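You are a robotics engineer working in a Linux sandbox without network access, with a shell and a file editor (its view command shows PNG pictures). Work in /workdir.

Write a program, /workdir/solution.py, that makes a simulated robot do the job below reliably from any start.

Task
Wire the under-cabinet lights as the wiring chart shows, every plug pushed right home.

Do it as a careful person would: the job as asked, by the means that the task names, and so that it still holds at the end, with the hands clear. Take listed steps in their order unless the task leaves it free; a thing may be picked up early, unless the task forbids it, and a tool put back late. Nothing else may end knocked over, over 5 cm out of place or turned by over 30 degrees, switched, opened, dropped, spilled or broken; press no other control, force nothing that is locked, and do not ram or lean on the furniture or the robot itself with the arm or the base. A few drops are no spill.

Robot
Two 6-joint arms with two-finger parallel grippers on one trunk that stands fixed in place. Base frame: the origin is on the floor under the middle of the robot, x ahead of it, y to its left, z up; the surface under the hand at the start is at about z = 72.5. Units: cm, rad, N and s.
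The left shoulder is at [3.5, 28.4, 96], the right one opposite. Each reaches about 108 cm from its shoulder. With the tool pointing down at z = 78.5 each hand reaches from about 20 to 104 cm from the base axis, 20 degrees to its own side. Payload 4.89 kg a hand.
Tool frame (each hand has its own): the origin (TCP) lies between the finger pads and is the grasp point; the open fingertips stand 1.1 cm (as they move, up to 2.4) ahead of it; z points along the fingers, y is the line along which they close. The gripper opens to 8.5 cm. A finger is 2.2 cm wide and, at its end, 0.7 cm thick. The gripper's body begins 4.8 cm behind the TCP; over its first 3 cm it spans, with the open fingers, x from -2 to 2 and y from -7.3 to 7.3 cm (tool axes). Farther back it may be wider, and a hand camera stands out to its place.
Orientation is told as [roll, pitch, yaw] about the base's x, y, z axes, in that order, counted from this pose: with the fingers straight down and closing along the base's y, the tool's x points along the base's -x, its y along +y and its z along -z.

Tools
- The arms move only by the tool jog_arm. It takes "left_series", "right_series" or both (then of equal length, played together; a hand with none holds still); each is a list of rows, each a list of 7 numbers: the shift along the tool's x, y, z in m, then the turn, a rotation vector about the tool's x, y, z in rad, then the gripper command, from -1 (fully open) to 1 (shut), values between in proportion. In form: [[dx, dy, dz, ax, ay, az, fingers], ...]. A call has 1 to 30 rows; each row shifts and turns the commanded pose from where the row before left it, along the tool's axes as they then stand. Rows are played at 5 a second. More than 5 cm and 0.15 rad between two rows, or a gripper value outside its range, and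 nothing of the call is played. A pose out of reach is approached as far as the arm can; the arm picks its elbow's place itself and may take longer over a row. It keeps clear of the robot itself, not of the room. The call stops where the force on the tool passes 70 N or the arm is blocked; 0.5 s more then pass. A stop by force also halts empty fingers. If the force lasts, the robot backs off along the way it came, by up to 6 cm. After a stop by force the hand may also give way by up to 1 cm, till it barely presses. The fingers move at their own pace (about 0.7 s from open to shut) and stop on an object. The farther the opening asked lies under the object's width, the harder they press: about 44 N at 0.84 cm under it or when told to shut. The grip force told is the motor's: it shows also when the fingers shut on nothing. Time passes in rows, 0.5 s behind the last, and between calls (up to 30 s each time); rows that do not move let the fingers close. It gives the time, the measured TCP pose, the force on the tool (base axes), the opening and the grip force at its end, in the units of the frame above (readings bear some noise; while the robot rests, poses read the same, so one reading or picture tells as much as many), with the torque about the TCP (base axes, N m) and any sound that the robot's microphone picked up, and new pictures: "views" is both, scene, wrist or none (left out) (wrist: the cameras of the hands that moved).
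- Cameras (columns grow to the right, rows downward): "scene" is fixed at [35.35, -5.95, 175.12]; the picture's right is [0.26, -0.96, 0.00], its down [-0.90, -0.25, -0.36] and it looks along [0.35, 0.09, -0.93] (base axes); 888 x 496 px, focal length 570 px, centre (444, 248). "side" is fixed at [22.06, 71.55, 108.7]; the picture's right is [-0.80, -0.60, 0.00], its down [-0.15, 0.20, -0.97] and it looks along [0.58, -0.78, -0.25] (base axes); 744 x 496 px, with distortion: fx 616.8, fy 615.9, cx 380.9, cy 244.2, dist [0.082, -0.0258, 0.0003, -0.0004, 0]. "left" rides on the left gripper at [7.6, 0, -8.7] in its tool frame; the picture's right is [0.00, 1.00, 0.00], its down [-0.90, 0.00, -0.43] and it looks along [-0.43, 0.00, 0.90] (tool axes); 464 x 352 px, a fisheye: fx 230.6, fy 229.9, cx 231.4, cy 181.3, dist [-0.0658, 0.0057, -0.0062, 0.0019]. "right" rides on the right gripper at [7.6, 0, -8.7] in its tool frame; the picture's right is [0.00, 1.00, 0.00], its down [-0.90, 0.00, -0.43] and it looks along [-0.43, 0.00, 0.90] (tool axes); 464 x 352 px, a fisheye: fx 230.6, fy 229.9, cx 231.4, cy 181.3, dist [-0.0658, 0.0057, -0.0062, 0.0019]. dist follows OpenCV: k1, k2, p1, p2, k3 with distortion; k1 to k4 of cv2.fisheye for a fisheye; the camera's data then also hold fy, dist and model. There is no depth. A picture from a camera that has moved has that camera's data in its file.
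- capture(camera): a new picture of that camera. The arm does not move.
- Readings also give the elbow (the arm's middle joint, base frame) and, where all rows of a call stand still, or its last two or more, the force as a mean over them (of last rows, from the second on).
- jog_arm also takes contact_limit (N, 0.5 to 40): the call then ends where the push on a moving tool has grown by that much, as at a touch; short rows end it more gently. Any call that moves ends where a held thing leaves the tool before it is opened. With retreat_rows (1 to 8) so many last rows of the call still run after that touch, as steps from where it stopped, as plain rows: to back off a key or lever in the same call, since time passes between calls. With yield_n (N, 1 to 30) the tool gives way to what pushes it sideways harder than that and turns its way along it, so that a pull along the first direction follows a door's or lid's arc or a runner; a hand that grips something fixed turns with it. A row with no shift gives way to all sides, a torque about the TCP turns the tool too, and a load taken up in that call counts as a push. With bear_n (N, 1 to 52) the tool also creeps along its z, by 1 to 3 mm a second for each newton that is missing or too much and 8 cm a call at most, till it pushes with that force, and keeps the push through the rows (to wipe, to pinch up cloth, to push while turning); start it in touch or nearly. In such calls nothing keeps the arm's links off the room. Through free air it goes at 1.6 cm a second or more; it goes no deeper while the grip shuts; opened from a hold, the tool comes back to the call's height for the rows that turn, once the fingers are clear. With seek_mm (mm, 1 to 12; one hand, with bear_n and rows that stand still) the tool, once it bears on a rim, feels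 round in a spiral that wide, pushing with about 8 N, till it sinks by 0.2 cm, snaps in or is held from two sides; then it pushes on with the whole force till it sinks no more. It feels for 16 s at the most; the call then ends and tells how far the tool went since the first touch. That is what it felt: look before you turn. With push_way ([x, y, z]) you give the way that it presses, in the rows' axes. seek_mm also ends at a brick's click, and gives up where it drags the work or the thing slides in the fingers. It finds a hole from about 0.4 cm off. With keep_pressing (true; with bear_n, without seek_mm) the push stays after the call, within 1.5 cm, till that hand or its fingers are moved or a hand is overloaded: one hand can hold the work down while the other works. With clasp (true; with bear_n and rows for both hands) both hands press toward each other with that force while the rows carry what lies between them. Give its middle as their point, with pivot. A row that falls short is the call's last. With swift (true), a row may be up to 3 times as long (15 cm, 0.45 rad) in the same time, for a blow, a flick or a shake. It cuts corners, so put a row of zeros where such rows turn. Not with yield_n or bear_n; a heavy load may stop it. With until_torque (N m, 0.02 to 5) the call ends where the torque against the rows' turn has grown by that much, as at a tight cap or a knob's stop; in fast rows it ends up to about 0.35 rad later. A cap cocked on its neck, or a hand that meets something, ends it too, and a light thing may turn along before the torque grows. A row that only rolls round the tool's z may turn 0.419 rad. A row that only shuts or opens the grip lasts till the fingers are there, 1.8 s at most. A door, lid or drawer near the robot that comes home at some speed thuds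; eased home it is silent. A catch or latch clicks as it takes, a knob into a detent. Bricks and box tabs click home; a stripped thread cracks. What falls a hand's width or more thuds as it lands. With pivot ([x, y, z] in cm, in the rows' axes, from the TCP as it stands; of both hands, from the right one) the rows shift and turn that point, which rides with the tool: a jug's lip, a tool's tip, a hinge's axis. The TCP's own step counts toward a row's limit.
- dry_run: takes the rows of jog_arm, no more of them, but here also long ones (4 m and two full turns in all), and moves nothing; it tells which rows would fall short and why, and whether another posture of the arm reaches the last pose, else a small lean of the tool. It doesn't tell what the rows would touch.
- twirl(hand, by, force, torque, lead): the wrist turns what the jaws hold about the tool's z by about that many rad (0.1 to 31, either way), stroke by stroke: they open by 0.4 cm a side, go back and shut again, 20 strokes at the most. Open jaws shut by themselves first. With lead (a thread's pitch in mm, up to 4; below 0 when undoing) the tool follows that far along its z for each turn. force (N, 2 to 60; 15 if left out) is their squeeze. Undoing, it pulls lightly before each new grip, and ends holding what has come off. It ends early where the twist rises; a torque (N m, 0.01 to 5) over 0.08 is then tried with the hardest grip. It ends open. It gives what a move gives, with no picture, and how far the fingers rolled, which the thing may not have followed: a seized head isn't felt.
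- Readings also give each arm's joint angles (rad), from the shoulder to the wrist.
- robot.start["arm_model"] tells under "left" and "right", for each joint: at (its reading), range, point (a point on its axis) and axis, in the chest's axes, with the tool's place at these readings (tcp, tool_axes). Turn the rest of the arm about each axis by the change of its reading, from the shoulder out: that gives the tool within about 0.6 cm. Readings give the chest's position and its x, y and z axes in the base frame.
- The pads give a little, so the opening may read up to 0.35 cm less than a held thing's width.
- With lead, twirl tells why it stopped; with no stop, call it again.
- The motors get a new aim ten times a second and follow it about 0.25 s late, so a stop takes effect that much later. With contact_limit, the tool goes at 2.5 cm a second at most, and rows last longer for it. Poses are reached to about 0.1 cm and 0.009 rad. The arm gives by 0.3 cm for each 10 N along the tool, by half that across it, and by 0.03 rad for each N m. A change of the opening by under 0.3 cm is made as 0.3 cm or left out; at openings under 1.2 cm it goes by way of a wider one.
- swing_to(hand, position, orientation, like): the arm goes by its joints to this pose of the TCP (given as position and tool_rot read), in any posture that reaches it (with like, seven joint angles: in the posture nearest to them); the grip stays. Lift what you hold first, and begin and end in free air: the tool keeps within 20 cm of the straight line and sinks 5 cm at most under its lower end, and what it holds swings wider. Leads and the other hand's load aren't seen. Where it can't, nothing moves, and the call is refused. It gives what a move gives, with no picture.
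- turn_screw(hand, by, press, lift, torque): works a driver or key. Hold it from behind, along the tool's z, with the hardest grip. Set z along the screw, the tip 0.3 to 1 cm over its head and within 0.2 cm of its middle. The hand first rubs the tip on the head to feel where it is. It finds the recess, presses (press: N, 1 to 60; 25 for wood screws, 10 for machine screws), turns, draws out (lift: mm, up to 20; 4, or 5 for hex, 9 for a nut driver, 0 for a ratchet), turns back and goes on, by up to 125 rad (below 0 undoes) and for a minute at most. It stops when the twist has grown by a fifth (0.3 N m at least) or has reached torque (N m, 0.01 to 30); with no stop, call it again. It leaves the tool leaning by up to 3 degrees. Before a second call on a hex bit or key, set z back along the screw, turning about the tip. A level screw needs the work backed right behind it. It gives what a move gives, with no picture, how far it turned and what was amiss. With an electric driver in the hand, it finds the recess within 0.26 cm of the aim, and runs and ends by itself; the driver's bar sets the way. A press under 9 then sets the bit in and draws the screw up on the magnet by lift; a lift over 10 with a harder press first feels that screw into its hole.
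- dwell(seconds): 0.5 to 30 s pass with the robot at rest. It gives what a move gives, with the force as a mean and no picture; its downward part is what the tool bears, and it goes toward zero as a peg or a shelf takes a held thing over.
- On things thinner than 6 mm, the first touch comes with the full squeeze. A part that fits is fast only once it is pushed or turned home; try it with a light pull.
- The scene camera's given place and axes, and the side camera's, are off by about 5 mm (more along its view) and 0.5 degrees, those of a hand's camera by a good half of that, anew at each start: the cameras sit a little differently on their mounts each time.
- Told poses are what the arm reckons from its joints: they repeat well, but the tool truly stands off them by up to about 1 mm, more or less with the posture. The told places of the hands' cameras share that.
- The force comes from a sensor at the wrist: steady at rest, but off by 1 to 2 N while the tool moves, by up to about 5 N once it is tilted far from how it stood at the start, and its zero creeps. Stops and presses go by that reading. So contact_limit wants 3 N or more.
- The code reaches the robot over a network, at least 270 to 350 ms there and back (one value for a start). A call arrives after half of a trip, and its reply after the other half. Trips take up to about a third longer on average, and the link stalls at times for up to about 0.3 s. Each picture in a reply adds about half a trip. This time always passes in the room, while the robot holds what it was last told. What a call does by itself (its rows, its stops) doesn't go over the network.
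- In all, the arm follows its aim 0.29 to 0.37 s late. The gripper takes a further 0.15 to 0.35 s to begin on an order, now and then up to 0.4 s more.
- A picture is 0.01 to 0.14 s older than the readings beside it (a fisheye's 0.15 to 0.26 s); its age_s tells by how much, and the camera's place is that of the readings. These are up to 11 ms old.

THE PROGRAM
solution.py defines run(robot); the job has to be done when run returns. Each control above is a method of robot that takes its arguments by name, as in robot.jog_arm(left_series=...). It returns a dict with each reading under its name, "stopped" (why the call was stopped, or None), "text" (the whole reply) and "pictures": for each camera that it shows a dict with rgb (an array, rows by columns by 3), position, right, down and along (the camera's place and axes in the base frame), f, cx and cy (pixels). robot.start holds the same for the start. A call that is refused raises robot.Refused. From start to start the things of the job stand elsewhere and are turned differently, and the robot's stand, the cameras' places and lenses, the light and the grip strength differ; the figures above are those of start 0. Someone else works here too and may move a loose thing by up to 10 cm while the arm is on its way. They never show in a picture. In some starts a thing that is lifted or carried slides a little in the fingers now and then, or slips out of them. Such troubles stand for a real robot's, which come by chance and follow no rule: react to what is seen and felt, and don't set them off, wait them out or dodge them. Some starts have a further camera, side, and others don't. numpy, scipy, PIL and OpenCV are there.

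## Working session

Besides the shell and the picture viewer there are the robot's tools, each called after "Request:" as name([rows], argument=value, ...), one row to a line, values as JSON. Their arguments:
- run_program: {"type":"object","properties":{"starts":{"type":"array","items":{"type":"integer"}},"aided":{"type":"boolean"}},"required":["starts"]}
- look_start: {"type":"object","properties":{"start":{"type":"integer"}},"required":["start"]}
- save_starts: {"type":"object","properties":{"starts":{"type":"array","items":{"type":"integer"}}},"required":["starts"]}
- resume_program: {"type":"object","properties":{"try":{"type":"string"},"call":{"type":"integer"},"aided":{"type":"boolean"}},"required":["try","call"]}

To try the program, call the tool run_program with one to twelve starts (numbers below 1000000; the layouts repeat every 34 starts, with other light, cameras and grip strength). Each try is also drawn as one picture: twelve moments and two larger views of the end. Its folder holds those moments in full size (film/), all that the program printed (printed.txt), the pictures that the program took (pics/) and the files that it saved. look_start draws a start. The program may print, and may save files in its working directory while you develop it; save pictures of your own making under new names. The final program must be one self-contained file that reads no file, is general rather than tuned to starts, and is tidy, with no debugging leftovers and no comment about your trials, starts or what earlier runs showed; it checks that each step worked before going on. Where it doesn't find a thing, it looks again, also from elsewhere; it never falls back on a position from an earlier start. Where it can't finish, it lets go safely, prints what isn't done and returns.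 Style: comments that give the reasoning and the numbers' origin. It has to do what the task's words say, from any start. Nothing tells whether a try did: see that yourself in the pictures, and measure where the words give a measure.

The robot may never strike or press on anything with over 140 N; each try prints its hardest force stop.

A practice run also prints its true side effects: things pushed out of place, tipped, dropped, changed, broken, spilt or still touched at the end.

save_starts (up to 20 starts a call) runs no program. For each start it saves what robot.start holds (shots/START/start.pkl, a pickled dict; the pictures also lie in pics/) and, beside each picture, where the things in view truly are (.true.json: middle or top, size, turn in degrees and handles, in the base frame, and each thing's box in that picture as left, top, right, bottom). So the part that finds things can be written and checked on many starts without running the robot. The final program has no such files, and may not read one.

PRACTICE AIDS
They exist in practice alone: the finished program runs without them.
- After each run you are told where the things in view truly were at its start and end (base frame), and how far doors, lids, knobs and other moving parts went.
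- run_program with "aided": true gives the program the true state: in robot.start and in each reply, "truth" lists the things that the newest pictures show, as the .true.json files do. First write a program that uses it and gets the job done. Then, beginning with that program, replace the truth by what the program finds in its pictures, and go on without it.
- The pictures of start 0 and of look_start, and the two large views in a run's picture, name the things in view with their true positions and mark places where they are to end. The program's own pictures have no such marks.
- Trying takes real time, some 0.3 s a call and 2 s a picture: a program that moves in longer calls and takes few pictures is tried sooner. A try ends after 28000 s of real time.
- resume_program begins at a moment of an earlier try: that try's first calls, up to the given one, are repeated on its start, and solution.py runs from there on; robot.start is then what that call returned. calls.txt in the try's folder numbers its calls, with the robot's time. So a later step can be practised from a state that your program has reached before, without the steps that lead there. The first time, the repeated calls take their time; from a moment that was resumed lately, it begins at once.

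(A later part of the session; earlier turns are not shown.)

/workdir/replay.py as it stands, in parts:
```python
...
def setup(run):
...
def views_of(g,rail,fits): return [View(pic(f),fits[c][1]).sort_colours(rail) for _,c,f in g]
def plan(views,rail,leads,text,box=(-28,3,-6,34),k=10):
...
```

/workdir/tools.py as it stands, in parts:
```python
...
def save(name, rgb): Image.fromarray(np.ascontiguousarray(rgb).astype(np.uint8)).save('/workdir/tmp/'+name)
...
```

View /workdir/runs/030_start510028/film.png

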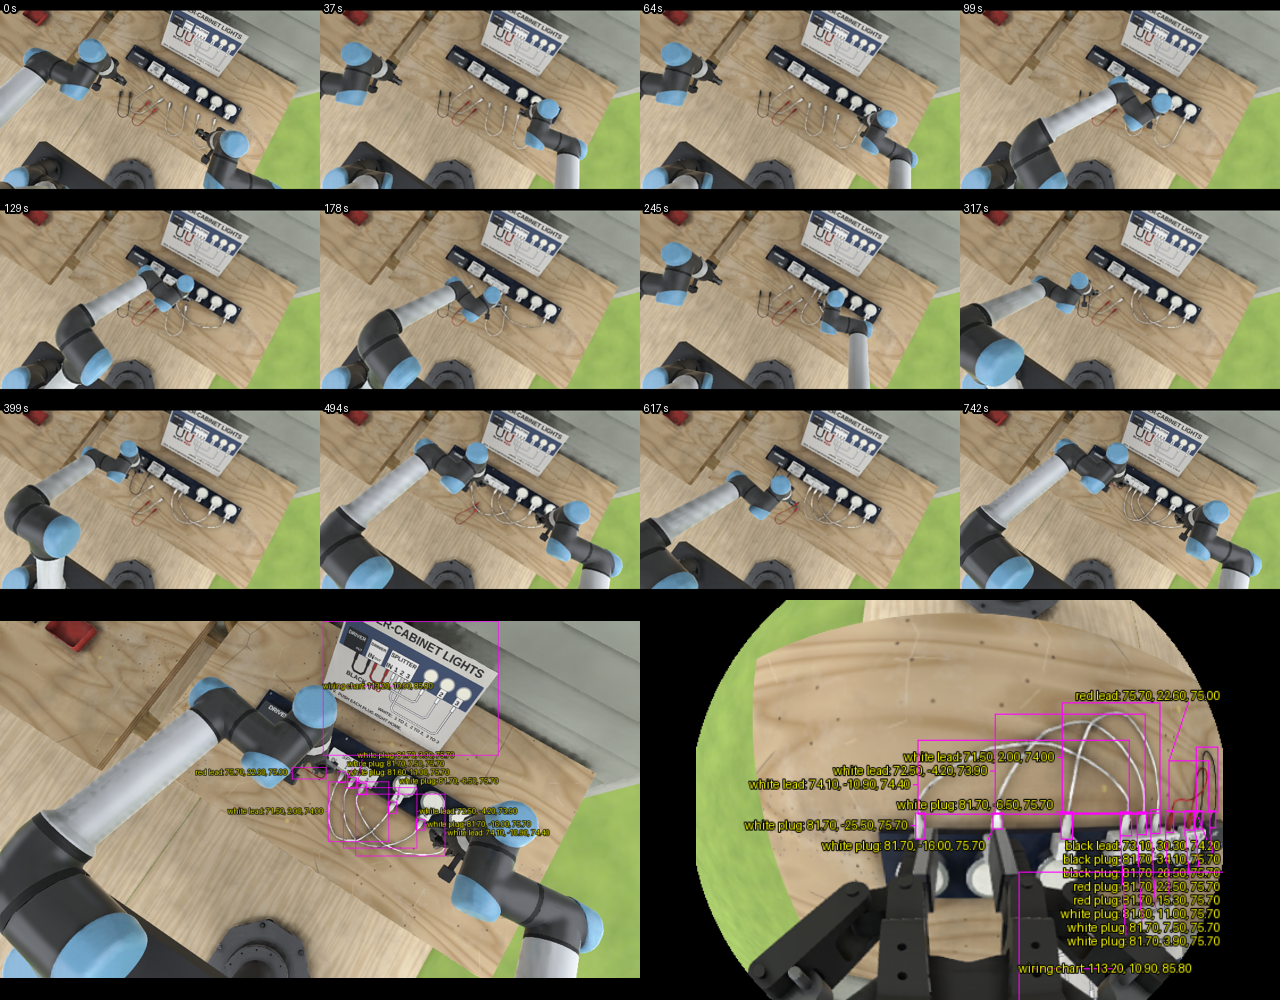

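Request:
run_program(starts=[680000,680001,680003,680005,680006,680007,680008,680010,680012,680014,680015])

```text
start 680000: the program ran to its end; ended at 1328 s after 559 calls; force stops 0; side effects: none; picture: runs/031_start680000/film.png
truly, at the start (base frame, cm): black lead middle [68.1, 26.7, 72.8]; black plug middle [77.4, 26.0, 73.1], turned -113.0 degrees; black plug middle [75.1, 20.5, 73.1], turned -113.0 degrees; red lead middle [64.9, 14.3, 72.7]; red plug middle [74.6, 14.6, 73.1], turned -106.0 degrees; red plug middle [72.9, 8.9, 73.1], turned -106.0 degrees; white lead middle [66.5, -10.9, 72.7]; white plug middle [76.9, -5.2, 73.1], turned -86.0 degrees; white plug middle [77.6, -15.2, 73.1], turned -86.0 degrees; white lead middle [56.8, -7.0, 72.7]; white plug middle [65.6, 0.3, 73.1], turned -75.0 degrees; white plug middle [68.8, -9.0, 73.1], turned -79.0 degrees; white lead middle [54.4, -18.1, 72.6]; white plug middle [66.0, -15.1, 73.2], turned -99.0 degrees; white plug middle [64.0, -25.0, 73.1], turned -101.0 degrees
truly, at the end (base frame, cm): black lead middle [73.0, 20.4, 74.2]; black plug middle [81.7, 24.1, 75.7], turned -90.0 degrees; black plug middle [81.7, 16.5, 75.7], turned -90.0 degrees; red lead middle [72.8, 9.0, 74.2]; red plug middle [81.7, 12.5, 75.7], turned -90.0 degrees; red plug middle [81.7, 5.3, 75.7], turned -90.0 degrees; white lead middle [72.6, -14.1, 73.9]; white plug middle [81.7, -2.5, 75.7], turned -90.0 degrees; white plug middle [81.7, -26.0, 75.7], turned -90.0 degrees; white lead middle [71.6, -7.5, 74.2]; white plug middle [81.7, 1.1, 75.7], turned -90.0 degrees; white plug middle [81.7, -16.4, 75.7], turned -92.0 degrees; white lead middle [74.0, -20.7, 74.3]; white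 plug middle [81.7, -6.2, 75.7], turned -87.0 degrees; white plug middle [81.7, -35.4, 75.7], turned -93.0 degrees; wiring chart middle [112.2, -12.5, 85.8], turned -94.0 degrees
Trying again: the fingers did not close on it alone.
Trying again: the fingers did not close on it alone.
Trying again: a finger came down on something.
All five leads are plugged in as the chart shows.

start 680001: the program ran to its end; ended at 718 s after 309 calls; force stops 0; side effects: none; picture: runs/031_start680001/film.png
truly, at the start (base frame, cm): black lead middle [70.2, 32.1, 72.8]; black plug middle [79.1, 34.9, 73.1], turned -91.0 degrees; black plug middle [79.0, 28.9, 73.1], turned -91.0 degrees; red lead middle [66.8, 17.4, 72.7]; red plug middle [75.8, 21.0, 73.1], turned -87.0 degrees; red plug middle [76.1, 15.0, 73.1], turned -87.0 degrees; white lead middle [64.9, 8.3, 72.7]; white plug middle [76.5, 10.7, 73.1], turned -103.0 degrees; white plug middle [74.2, 1.0, 73.1], turned -103.0 degrees; white lead middle [56.9, -2.5, 72.7]; white plug middle [67.2, 3.6, 73.2], turned -83.0 degrees; white plug middle [68.0, -6.6, 73.1], turned -87.0 degrees; white lead middle [63.2, -12.7, 72.7]; white plug middle [74.9, -10.7, 73.1], turned -105.0 degrees; white plug middle [72.3, -20.4, 73.1], turned -105.0 degrees
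truly, at the end (base frame, cm): black lead middle [73.0, 25.5, 74.1]; black plug middle [81.6, 29.1, 75.7], turned -90.0 degrees; black plug middle [81.7, 21.5, 75.7], turned -90.0 degrees; red lead middle [72.8, 13.8, 74.2]; red plug middle [81.7, 17.4, 75.7], turned -90.0 degrees; red plug middle [81.7, 10.3, 75.7], turned -90.0 degrees; white lead middle [71.6, -3.1, 73.9]; white plug middle [81.7, 6.1, 75.7], turned -90.0 degrees; white plug middle [81.7, -11.5, 75.7], turned -90.0 degrees; white lead middle [72.4, -9.2, 74.2]; white plug middle [81.7, 2.4, 75.7], turned -89.0 degrees; white plug middle [81.7, -21.0, 75.7], turned -90.0 degrees; white lead middle [74.3, -15.8, 73.9]; white plug middle [81.7, -1.1, 75.7], turned -90.0 degrees; white plug middle [81.7, -30.5, 75.7], turned -90.0 degrees; wiring chart middle [112.1, 11.5, 85.8], turned -89.0 degrees
All five leads are plugged in as the chart shows.

start 680003: the program ran to its end; ended at 778 s after 317 calls; force stops 0; side effects: none; picture: runs/031_start680003/film.png
truly, at the start (base frame, cm): black lead middle [59.1, 7.5, 72.9]; black plug middle [67.8, 11.1, 73.1], turned -86.0 degrees; black plug middle [68.2, 5.0, 73.1], turned -88.0 degrees; red lead middle [66.6, 5.3, 72.7]; red plug middle [75.8, 7.9, 73.1], turned -93.0 degrees; red plug middle [75.5, 1.9, 73.1], turned -93.0 degrees; white lead middle [66.3, -9.5, 72.7]; white plug middle [77.8, -6.5, 73.1], turned -100.0 degrees; white plug middle [76.0, -16.4, 73.1], turned -100.0 degrees; white lead middle [60.3, -15.0, 72.8]; white plug middle [71.8, -12.0, 73.1], turned -100.0 degrees; white plug middle [70.0, -21.8, 73.1], turned -100.0 degrees; white lead middle [64.2, -33.3, 72.7]; white plug middle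 [74.0, -26.5, 73.1], turned -80.0 degrees; white plug middle [75.7, -36.4, 73.1], turned -80.0 degrees
truly, at the end (base frame, cm): black lead middle [73.0, 10.4, 74.2]; black plug middle [81.7, 14.1, 75.7], turned -90.0 degrees; black plug middle [81.7, 6.5, 75.7], turned -90.0 degrees; red lead middle [72.8, -1.1, 74.2]; red plug middle [81.7, 2.5, 75.7], turned -90.0 degrees; red plug middle [81.7, -4.7, 75.7], turned -90.0 degrees; white lead middle [71.6, -17.8, 74.0]; white plug middle [81.7, -8.9, 75.7], turned -90.0 degrees; white plug middle [81.7, -26.5, 75.7], turned -90.0 degrees; white lead middle [72.5, -24.2, 74.0]; white plug middle [81.7, -12.5, 75.7], turned -90.0 degrees; white plug middle [81.7, -36.0, 75.7], turned -90.0 degrees; white lead middle [74.3, -30.8, 74.0]; white plug middle [81.7, -16.1, 75.7], turned -90.0 degrees; white plug middle [81.7, -45.5, 75.7], turned -90.0 degrees; wiring chart middle [110.9, -12.2, 85.8], turned -81.0 degrees
All five leads are plugged in as the chart shows.

start 680005: the program ran to its end; ended at 1024 s after 410 calls; force stops 0; side effects: none; picture: runs/031_start680005/film.png
truly, at the start (base frame, cm): black lead middle [60.5, 6.2, 72.7]; black plug middle [68.5, 11.0, 73.1], turned -78.0 degrees; black plug middle [69.8, 5.2, 73.1], turned -78.0 degrees; red lead middle [71.5, 11.5, 73.0]; red plug middle [80.7, 9.1, 73.1], turned -124.0 degrees; red plug middle [77.4, 4.1, 73.1], turned -124.0 degrees; white lead middle [70.4, -10.3, 72.7]; white plug middle [78.6, -1.7, 73.1], turned -68.0 degrees; white plug middle [82.3, -11.0, 73.1], turned -68.0 degrees; white lead middle [71.8, -21.6, 72.9]; white plug middle [83.7, -20.1, 73.1], turned -110.0 degrees; white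 plug middle [80.2, -29.5, 73.1], turned -110.0 degrees; white lead middle [60.7, -32.9, 72.7]; white plug middle [69.4, -24.9, 73.1], turned -72.0 degrees; white plug middle [72.4, -34.3, 73.1], turned -72.0 degrees
truly, at the end (base frame, cm): black lead middle [78.1, 10.2, 74.2]; black plug middle [86.7, 14.1, 75.7], turned -90.0 degrees; black plug middle [86.7, 6.5, 75.7], turned -90.0 degrees; red lead middle [77.9, -1.3, 74.2]; red plug middle [86.7, 2.5, 75.7], turned -90.0 degrees; red plug middle [86.7, -4.7, 75.7], turned -90.0 degrees; white lead middle [76.6, -17.7, 74.0]; white plug middle [86.7, -8.9, 75.7], turned -90.0 degrees; white plug middle [86.7, -26.5, 75.7], turned -90.0 degrees; white lead middle [78.6, -26.5, 74.3]; white plug middle [86.7, -12.6, 75.7], turned -89.0 degrees; white plug middle [86.7, -36.0, 75.7], turned -90.0 degrees; white lead middle [79.5, -30.2, 74.1]; white plug middle [86.7, -16.1, 75.7], turned -90.0 degrees; white plug middle [86.7, -45.5, 75.7], turned -91.0 degrees; wiring chart middle [114.4, -25.3, 85.8], turned -88.0 degrees
Trying again: the plug did not go into LIGHT 2.
All five leads are plugged in as the chart shows.

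start 680006: the program ran to its end; ended at 685 s after 291 calls; force stops 0; side effects: none; picture: runs/031_start680006/film.png
truly, at the start (base frame, cm): black lead middle [67.7, 19.5, 72.8]; black plug middle [73.9, 26.6, 73.1], turned -60.0 degrees; black plug middle [76.9, 21.4, 73.1], turned -60.0 degrees; red lead middle [61.4, 4.0, 72.7]; red plug middle [69.3, 9.5, 73.1], turned -73.0 degrees; red plug middle [71.0, 3.8, 73.1], turned -73.0 degrees; white lead middle [64.8, -13.8, 72.7]; white plug middle [75.4, -8.4, 73.1], turned -88.0 degrees; white plug middle [75.8, -18.4, 73.1], turned -88.0 degrees; white lead middle [58.8, -10.5, 72.8]; white plug middle [69.3, -5.6, 73.1], turned -88.0 degrees; white plug middle [69.8, -15.0, 73.1], turned -92.0 degrees; white lead middle [62.2, -31.2, 72.7]; white plug middle [70.1, -22.3, 73.1], turned -67.0 degrees; white plug middle [74.1, -31.5, 73.1], turned -67.0 degrees
truly, at the end (base frame, cm): black lead middle [73.1, 15.2, 74.2]; black plug middle [81.7, 19.1, 75.7], turned -90.0 degrees; black plug middle [81.7, 11.5, 75.7], turned -90.0 degrees; red lead middle [72.8, 3.7, 74.2]; red plug middle [81.7, 7.5, 75.7], turned -90.0 degrees; red plug middle [81.7, 0.3, 75.7], turned -90.0 degrees; white lead middle [72.5, -19.1, 73.8]; white plug middle [81.6, -7.6, 75.7], turned -88.0 degrees; white plug middle [81.7, -31.0, 75.7], turned -90.0 degrees; white lead middle [71.6, -12.6, 74.0]; white plug middle [81.7, -3.9, 75.7], turned -90.0 degrees; white plug middle [81.7, -21.5, 75.7], turned -90.0 degrees; white lead middle [74.1, -25.9, 74.4]; white plug middle [81.7, -11.2, 75.7], turned -89.0 degrees; white plug middle [81.7, -40.5, 75.7], turned -90.0 degrees; wiring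 chart middle [111.0, 1.9, 85.8], turned -97.0 degrees
All five leads are plugged in as the chart shows.

start 680007: the program ran to its end; ended at 675 s after 292 calls; force stops 0; side effects: none; picture: runs/031_start680007/film.png
truly, at the start (base frame, cm): black lead middle [61.8, 21.3, 72.8]; black plug middle [71.0, 23.2, 73.1], turned -97.0 degrees; black plug middle [70.3, 17.2, 73.1], turned -97.0 degrees; red lead middle [62.8, 10.0, 72.7]; red plug middle [72.4, 9.4, 73.1], turned -112.0 degrees; red plug middle [70.1, 3.8, 73.1], turned -112.0 degrees; white lead middle [66.3, -12.5, 72.7]; white plug middle [77.4, -8.3, 73.1], turned -94.0 degrees; white plug middle [76.7, -18.2, 73.1], turned -94.0 degrees; white lead middle [55.4, -11.7, 72.7]; white plug middle [64.6, -4.0, 73.1], turned -75.0 degrees; white plug middle [67.0, -13.7, 73.2], turned -74.0 degrees; white lead middle [63.0, -39.0, 72.7]; white plug middle [69.8, -29.2, 73.1], turned -60.0 degrees; white plug middle [74.8, -37.8, 73.1], turned -60.0 degrees
truly, at the end (base frame, cm): black lead middle [73.0, 15.2, 74.2]; black plug middle [81.7, 19.1, 75.7], turned -90.0 degrees; black plug middle [81.7, 11.5, 75.7], turned -90.0 degrees; red lead middle [72.8, 4.0, 74.2]; red plug middle [81.7, 7.5, 75.7], turned -90.0 degrees; red plug middle [81.7, 0.3, 75.7], turned -90.0 degrees; white lead middle [72.8, -18.2, 74.0]; white plug middle [81.7, -7.5, 75.7], turned -90.0 degrees; white plug middle [81.7, -31.0, 75.7], turned -90.0 degrees; white lead middle [72.8, -15.8, 74.2]; white plug middle [81.7, -3.9, 75.7], turned -90.0 degrees; white plug middle [81.7, -21.5, 75.7], turned -89.0 degrees; white lead middle [74.3, -25.8, 74.3]; white plug middle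 [81.7, -11.1, 75.7], turned -89.0 degrees; white plug middle [81.7, -40.5, 75.7], turned -91.0 degrees; wiring chart middle [107.4, -10.2, 85.8], turned -95.0 degrees
All five leads are plugged in as the chart shows.

start 680008: the program ran to its end; ended at 698 s after 291 calls; force stops 0; side effects: none; picture: runs/031_start680008/film.png
truly, at the start (base frame, cm): black lead middle [75.0, 30.6, 72.8]; black plug middle [83.7, 34.0, 73.1], turned -88.0 degrees; black plug middle [84.0, 28.0, 73.1], turned -88.0 degrees; red lead middle [66.5, 14.8, 72.7]; red plug middle [75.2, 18.9, 73.1], turned -83.0 degrees; red plug middle [75.9, 12.9, 73.1], turned -83.0 degrees; white lead middle [64.8, -9.8, 72.9]; white plug middle [74.3, -3.5, 73.1], turned -89.0 degrees; white plug middle [76.6, -13.7, 73.1], turned -90.0 degrees; white lead middle [65.1, -10.5, 72.8]; white plug middle [77.2, -10.0, 73.1], turned -110.0 degrees; white plug middle [73.0, -19.3, 73.1], turned -112.0 degrees; white lead middle [63.1, -33.2, 72.7]; white plug middle [72.9, -26.5, 73.1], turned -80.0 degrees; white plug middle [74.6, -36.4, 73.1], turned -80.0 degrees
truly, at the end (base frame, cm): black lead middle [78.1, 20.2, 74.2]; black plug middle [86.7, 24.1, 75.7], turned -90.0 degrees; black plug middle [86.7, 16.5, 75.7], turned -90.0 degrees; red lead middle [77.8, 8.8, 74.2]; red plug middle [86.7, 12.5, 75.7], turned -90.0 degrees; red plug middle [86.7, 5.3, 75.7], turned -90.0 degrees; white lead middle [76.6, -7.9, 73.9]; white plug middle [86.7, 1.1, 75.7], turned -90.0 degrees; white plug middle [86.7, -16.5, 75.7], turned -90.0 degrees; white lead middle [77.5, -14.1, 74.1]; white plug middle [86.7, -2.5, 75.7], turned -90.0 degrees; white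 plug middle [86.7, -26.0, 75.7], turned -90.0 degrees; white lead middle [79.1, -20.8, 74.5]; white plug middle [86.7, -6.1, 75.7], turned -90.0 degrees; white plug middle [86.7, -35.5, 75.7], turned -91.0 degrees; wiring chart middle [116.7, -10.1, 85.8], turned -85.0 degrees
All five leads are plugged in as the chart shows.

start 680010: the program ran to its end; ended at 710 s after 304 calls; force stops 0; side effects: none; picture: runs/031_start680010/film.png
truly, at the start (base frame, cm): black lead middle [62.9, 41.6, 72.8]; black plug middle [72.2, 40.6, 73.1], turned -115.0 degrees; black plug middle [69.7, 35.2, 73.1], turned -115.0 degrees; red lead middle [57.4, 15.4, 72.7]; red plug middle [67.0, 16.3, 73.1], turned -103.0 degrees; red plug middle [65.6, 10.5, 73.1], turned -103.0 degrees; white lead middle [65.6, -3.7, 72.8]; white plug middle [74.8, 3.8, 73.1], turned -75.0 degrees; white plug middle [77.3, -5.9, 73.1], turned -76.0 degrees; white lead middle [65.2, 3.2, 72.7]; white plug middle [74.9, 9.9, 73.1], turned -80.0 degrees; white plug middle [76.6, 0.1, 73.1], turned -80.0 degrees; white lead middle [53.0, -19.1, 72.3]; white plug middle [62.6, -12.2, 73.1], turned -79.0 degrees; white plug middle [64.5, -21.8, 73.1], turned -79.0 degrees
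truly, at the end (base frame, cm): black lead middle [73.1, 30.2, 74.2]; black plug middle [81.7, 34.1, 75.7], turned -90.0 degrees; black plug middle [81.7, 26.5, 75.7], turned -90.0 degrees; red lead middle [72.8, 19.0, 74.2]; red plug middle [81.7, 22.5, 75.7], turned -90.0 degrees; red plug middle [81.7, 15.3, 75.7], turned -90.0 degrees; white lead middle [72.5, -4.3, 74.0]; white plug middle [81.7, 7.5, 75.7], turned -90.0 degrees; white plug middle [81.7, -16.0, 75.7], turned -91.0 degrees; white lead middle [71.6, 2.4, 73.9]; white plug middle [81.7, 11.1, 75.7], turned -90.0 degrees; white plug middle [81.7, -6.5, 75.7], turned -90.0 degrees; white lead middle [74.2, -10.8, 74.5]; white plug middle [81.7, 3.9, 75.7], turned -90.0 degrees; white plug middle [81.7, -25.5, 75.7], turned -91.0 degrees; wiring chart middle [112.8, 7.2, 85.8], turned -89.0 degrees
All five leads are plugged in as the chart shows.

start 680012: the program ran to its end; ended at 828 s after 352 calls; force stops 0; side effects: none; picture: runs/031_start680012/film.png
truly, at the start (base frame, cm): black lead middle [74.5, 15.7, 72.8]; black plug middle [79.5, 23.6, 73.1], turned -51.0 degrees; black plug middle [83.3, 18.9, 73.1], turned -51.0 degrees; red lead middle [62.6, 1.1, 72.9]; red plug middle [71.9, 3.5, 73.1], turned -93.0 degrees; red plug middle [71.5, -2.4, 73.2], turned -92.0 degrees; white lead middle [71.4, 1.9, 72.7]; white plug middle [83.1, 3.7, 73.1], turned -106.0 degrees; white plug middle [80.3, -5.9, 73.1], turned -106.0 degrees; white lead middle [71.6, -16.9, 72.7]; white plug middle [83.4, -15.2, 73.1], turned -107.0 degrees; white plug middle [80.5, -24.8, 73.1], turned -107.0 degrees; white lead middle [68.9, -42.6, 72.7]; white plug middle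 [76.0, -33.0, 73.1], turned -61.0 degrees; white plug middle [80.8, -41.8, 73.1], turned -61.0 degrees
truly, at the end (base frame, cm): black lead middle [78.1, 15.2, 74.2]; black plug middle [86.7, 19.1, 75.7], turned -90.0 degrees; black plug middle [86.7, 11.5, 75.7], turned -90.0 degrees; red lead middle [77.8, 4.8, 74.2]; red plug middle [86.6, 7.5, 75.7], turned -90.0 degrees; red plug middle [86.7, 0.3, 75.7], turned -90.0 degrees; white lead middle [76.6, -12.8, 74.0]; white plug middle [86.7, -3.9, 75.7], turned -90.0 degrees; white plug middle [86.7, -21.5, 75.7], turned -90.0 degrees; white lead middle [78.2, -20.9, 74.0]; white plug middle [86.7, -7.5, 75.7], turned -90.0 degrees; white plug middle [86.7, -31.0, 75.7], turned -90.0 degrees; white lead middle [79.2, -25.3, 74.4]; white plug middle [86.7, -11.2, 75.7], turned -89.0 degrees; white plug middle [86.7, -40.5, 75.7], turned -91.0 degrees; wiring chart middle [114.3, -15.6, 85.8], turned -85.0 degrees
Trying again: a finger came down on something.
All five leads are plugged in as the chart shows.

start 680014: the program ran to its end; ended at 674 s after 292 calls; force stops 0; side effects: none; picture: runs/031_start680014/film.png
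truly, at the start (base frame, cm): black lead middle [74.5, 24.9, 72.8]; black plug middle [82.5, 29.8, 73.1], turned -78.0 degrees; black plug middle [83.8, 23.9, 73.1], turned -78.0 degrees; red lead middle [66.5, 12.2, 72.7]; red plug middle [74.1, 18.1, 73.1], turned -71.0 degrees; red plug middle [76.1, 12.4, 73.1], turned -71.0 degrees; white lead middle [72.0, -12.9, 72.7]; white plug middle [81.1, -5.2, 73.1], turned -75.0 degrees; white plug middle [83.7, -14.9, 73.1], turned -75.0 degrees; white lead middle [61.0, -9.7, 72.7]; white plug middle [70.2, -2.2, 73.1], turned -76.0 degrees; white plug middle [72.6, -11.8, 73.1], turned -76.0 degrees; white lead middle [71.6, -29.5, 72.7]; white plug middle [81.8, -23.3, 73.1], turned -84.0 degrees; white plug middle [82.9, -33.2, 73.1], turned -84.0 degrees
truly, at the end (base frame, cm): black lead middle [78.1, 20.2, 74.2]; black plug middle [86.7, 24.1, 75.7], turned -90.0 degrees; black plug middle [86.7, 16.5, 75.7], turned -90.0 degrees; red lead middle [77.8, 8.8, 74.2]; red plug middle [86.7, 12.5, 75.7], turned -90.0 degrees; red plug middle [86.7, 5.3, 75.7], turned -90.0 degrees; white lead middle [77.6, -14.5, 73.9]; white plug middle [86.7, -2.5, 75.7], turned -90.0 degrees; white plug middle [86.7, -26.0, 75.7], turned -90.0 degrees; white lead middle [76.6, -7.7, 74.1]; white plug middle [86.7, 1.1, 75.7], turned -90.0 degrees; white plug middle [86.7, -16.5, 75.7], turned -90.0 degrees; white lead middle [79.2, -21.0, 74.3]; white plug middle [86.7, -6.1, 75.7], turned -90.0 degrees; white plug middle [86.7, -35.5, 75.7], turned -91.0 degrees; wiring chart middle [113.9, -2.0, 85.8], turned -81.0 degrees
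All five leads are plugged in as the chart shows.

start 680015: the program ran to its end; ended at 673 s after 288 calls; force stops 0; side effects: none; picture: runs/031_start680015/film.png
truly, at the start (base frame, cm): black lead middle [61.5, 30.0, 72.8]; black plug middle [68.4, 36.4, 73.1], turned -66.0 degrees; black plug middle [70.8, 30.9, 73.1], turned -66.0 degrees; red lead middle [68.9, 22.9, 72.7]; red plug middle [78.4, 24.2, 73.1], turned -100.0 degrees; red plug middle [77.3, 18.3, 73.1], turned -100.0 degrees; white lead middle [65.0, -4.1, 72.8]; white plug middle [72.4, 4.4, 73.1], turned -68.0 degrees; white plug middle [77.6, -4.4, 73.1], turned -73.0 degrees; white lead middle [64.5, -5.4, 72.7]; white plug middle [75.2, 0.1, 73.1], turned -85.0 degrees; white plug middle [75.4, -9.9, 73.1], turned -88.0 degrees; white lead middle [66.5, -26.6, 72.7]; white plug middle [72.8, -16.5, 73.1], turned -57.0 degrees; white plug middle [78.2, -24.9, 73.1], turned -57.0 degrees
truly, at the end (base frame, cm): black lead middle [73.1, 30.2, 74.2]; black plug middle [81.7, 34.1, 75.7], turned -90.0 degrees; black plug middle [81.7, 26.5, 75.7], turned -90.0 degrees; red lead middle [72.8, 19.0, 74.2]; red plug middle [81.7, 22.5, 75.7], turned -90.0 degrees; red plug middle [81.7, 15.3, 75.7], turned -90.0 degrees; white lead middle [71.6, 2.3, 74.0]; white plug middle [81.7, 11.1, 75.7], turned -90.0 degrees; white plug middle [81.7, -6.5, 75.7], turned -90.0 degrees; white lead middle [72.4, -4.4, 73.9]; white plug middle [81.6, 7.5, 75.7], turned -90.0 degrees; white plug middle [81.7, -16.0, 75.7], turned -90.0 degrees; white lead middle [74.2, -11.0, 74.6]; white plug middle [81.7, 3.9, 75.7], turned -90.0 degrees; white plug middle [81.7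, -25.5, 75.7], turned -91.0 degrees; wiring chart middle [108.2, -3.1, 85.8], turned -93.0 degrees
All five leads are plugged in as the chart shows.
```

```bash
cd /workdir && cat > t15.py <<'E'
from replay import *
rail,fits,groups=setup('031_start680000')
print(len(groups))
ims=[plan(views_of(groups[k],rail,fits),rail,[],str(k),box=(-22,3,-46,8),k=10) for k in (len(groups)-4,len(groups)-3,len(groups)-2,len(groups)-1)]
Image.fromarray(np.vstack([np.hstack(ims[:2]),np.hstack(ims[2:])])).save('tmp/a.png')
E
python t15.py; cmp solution.py tmp/final_v2.py && echo same
```

```text
23
same
```

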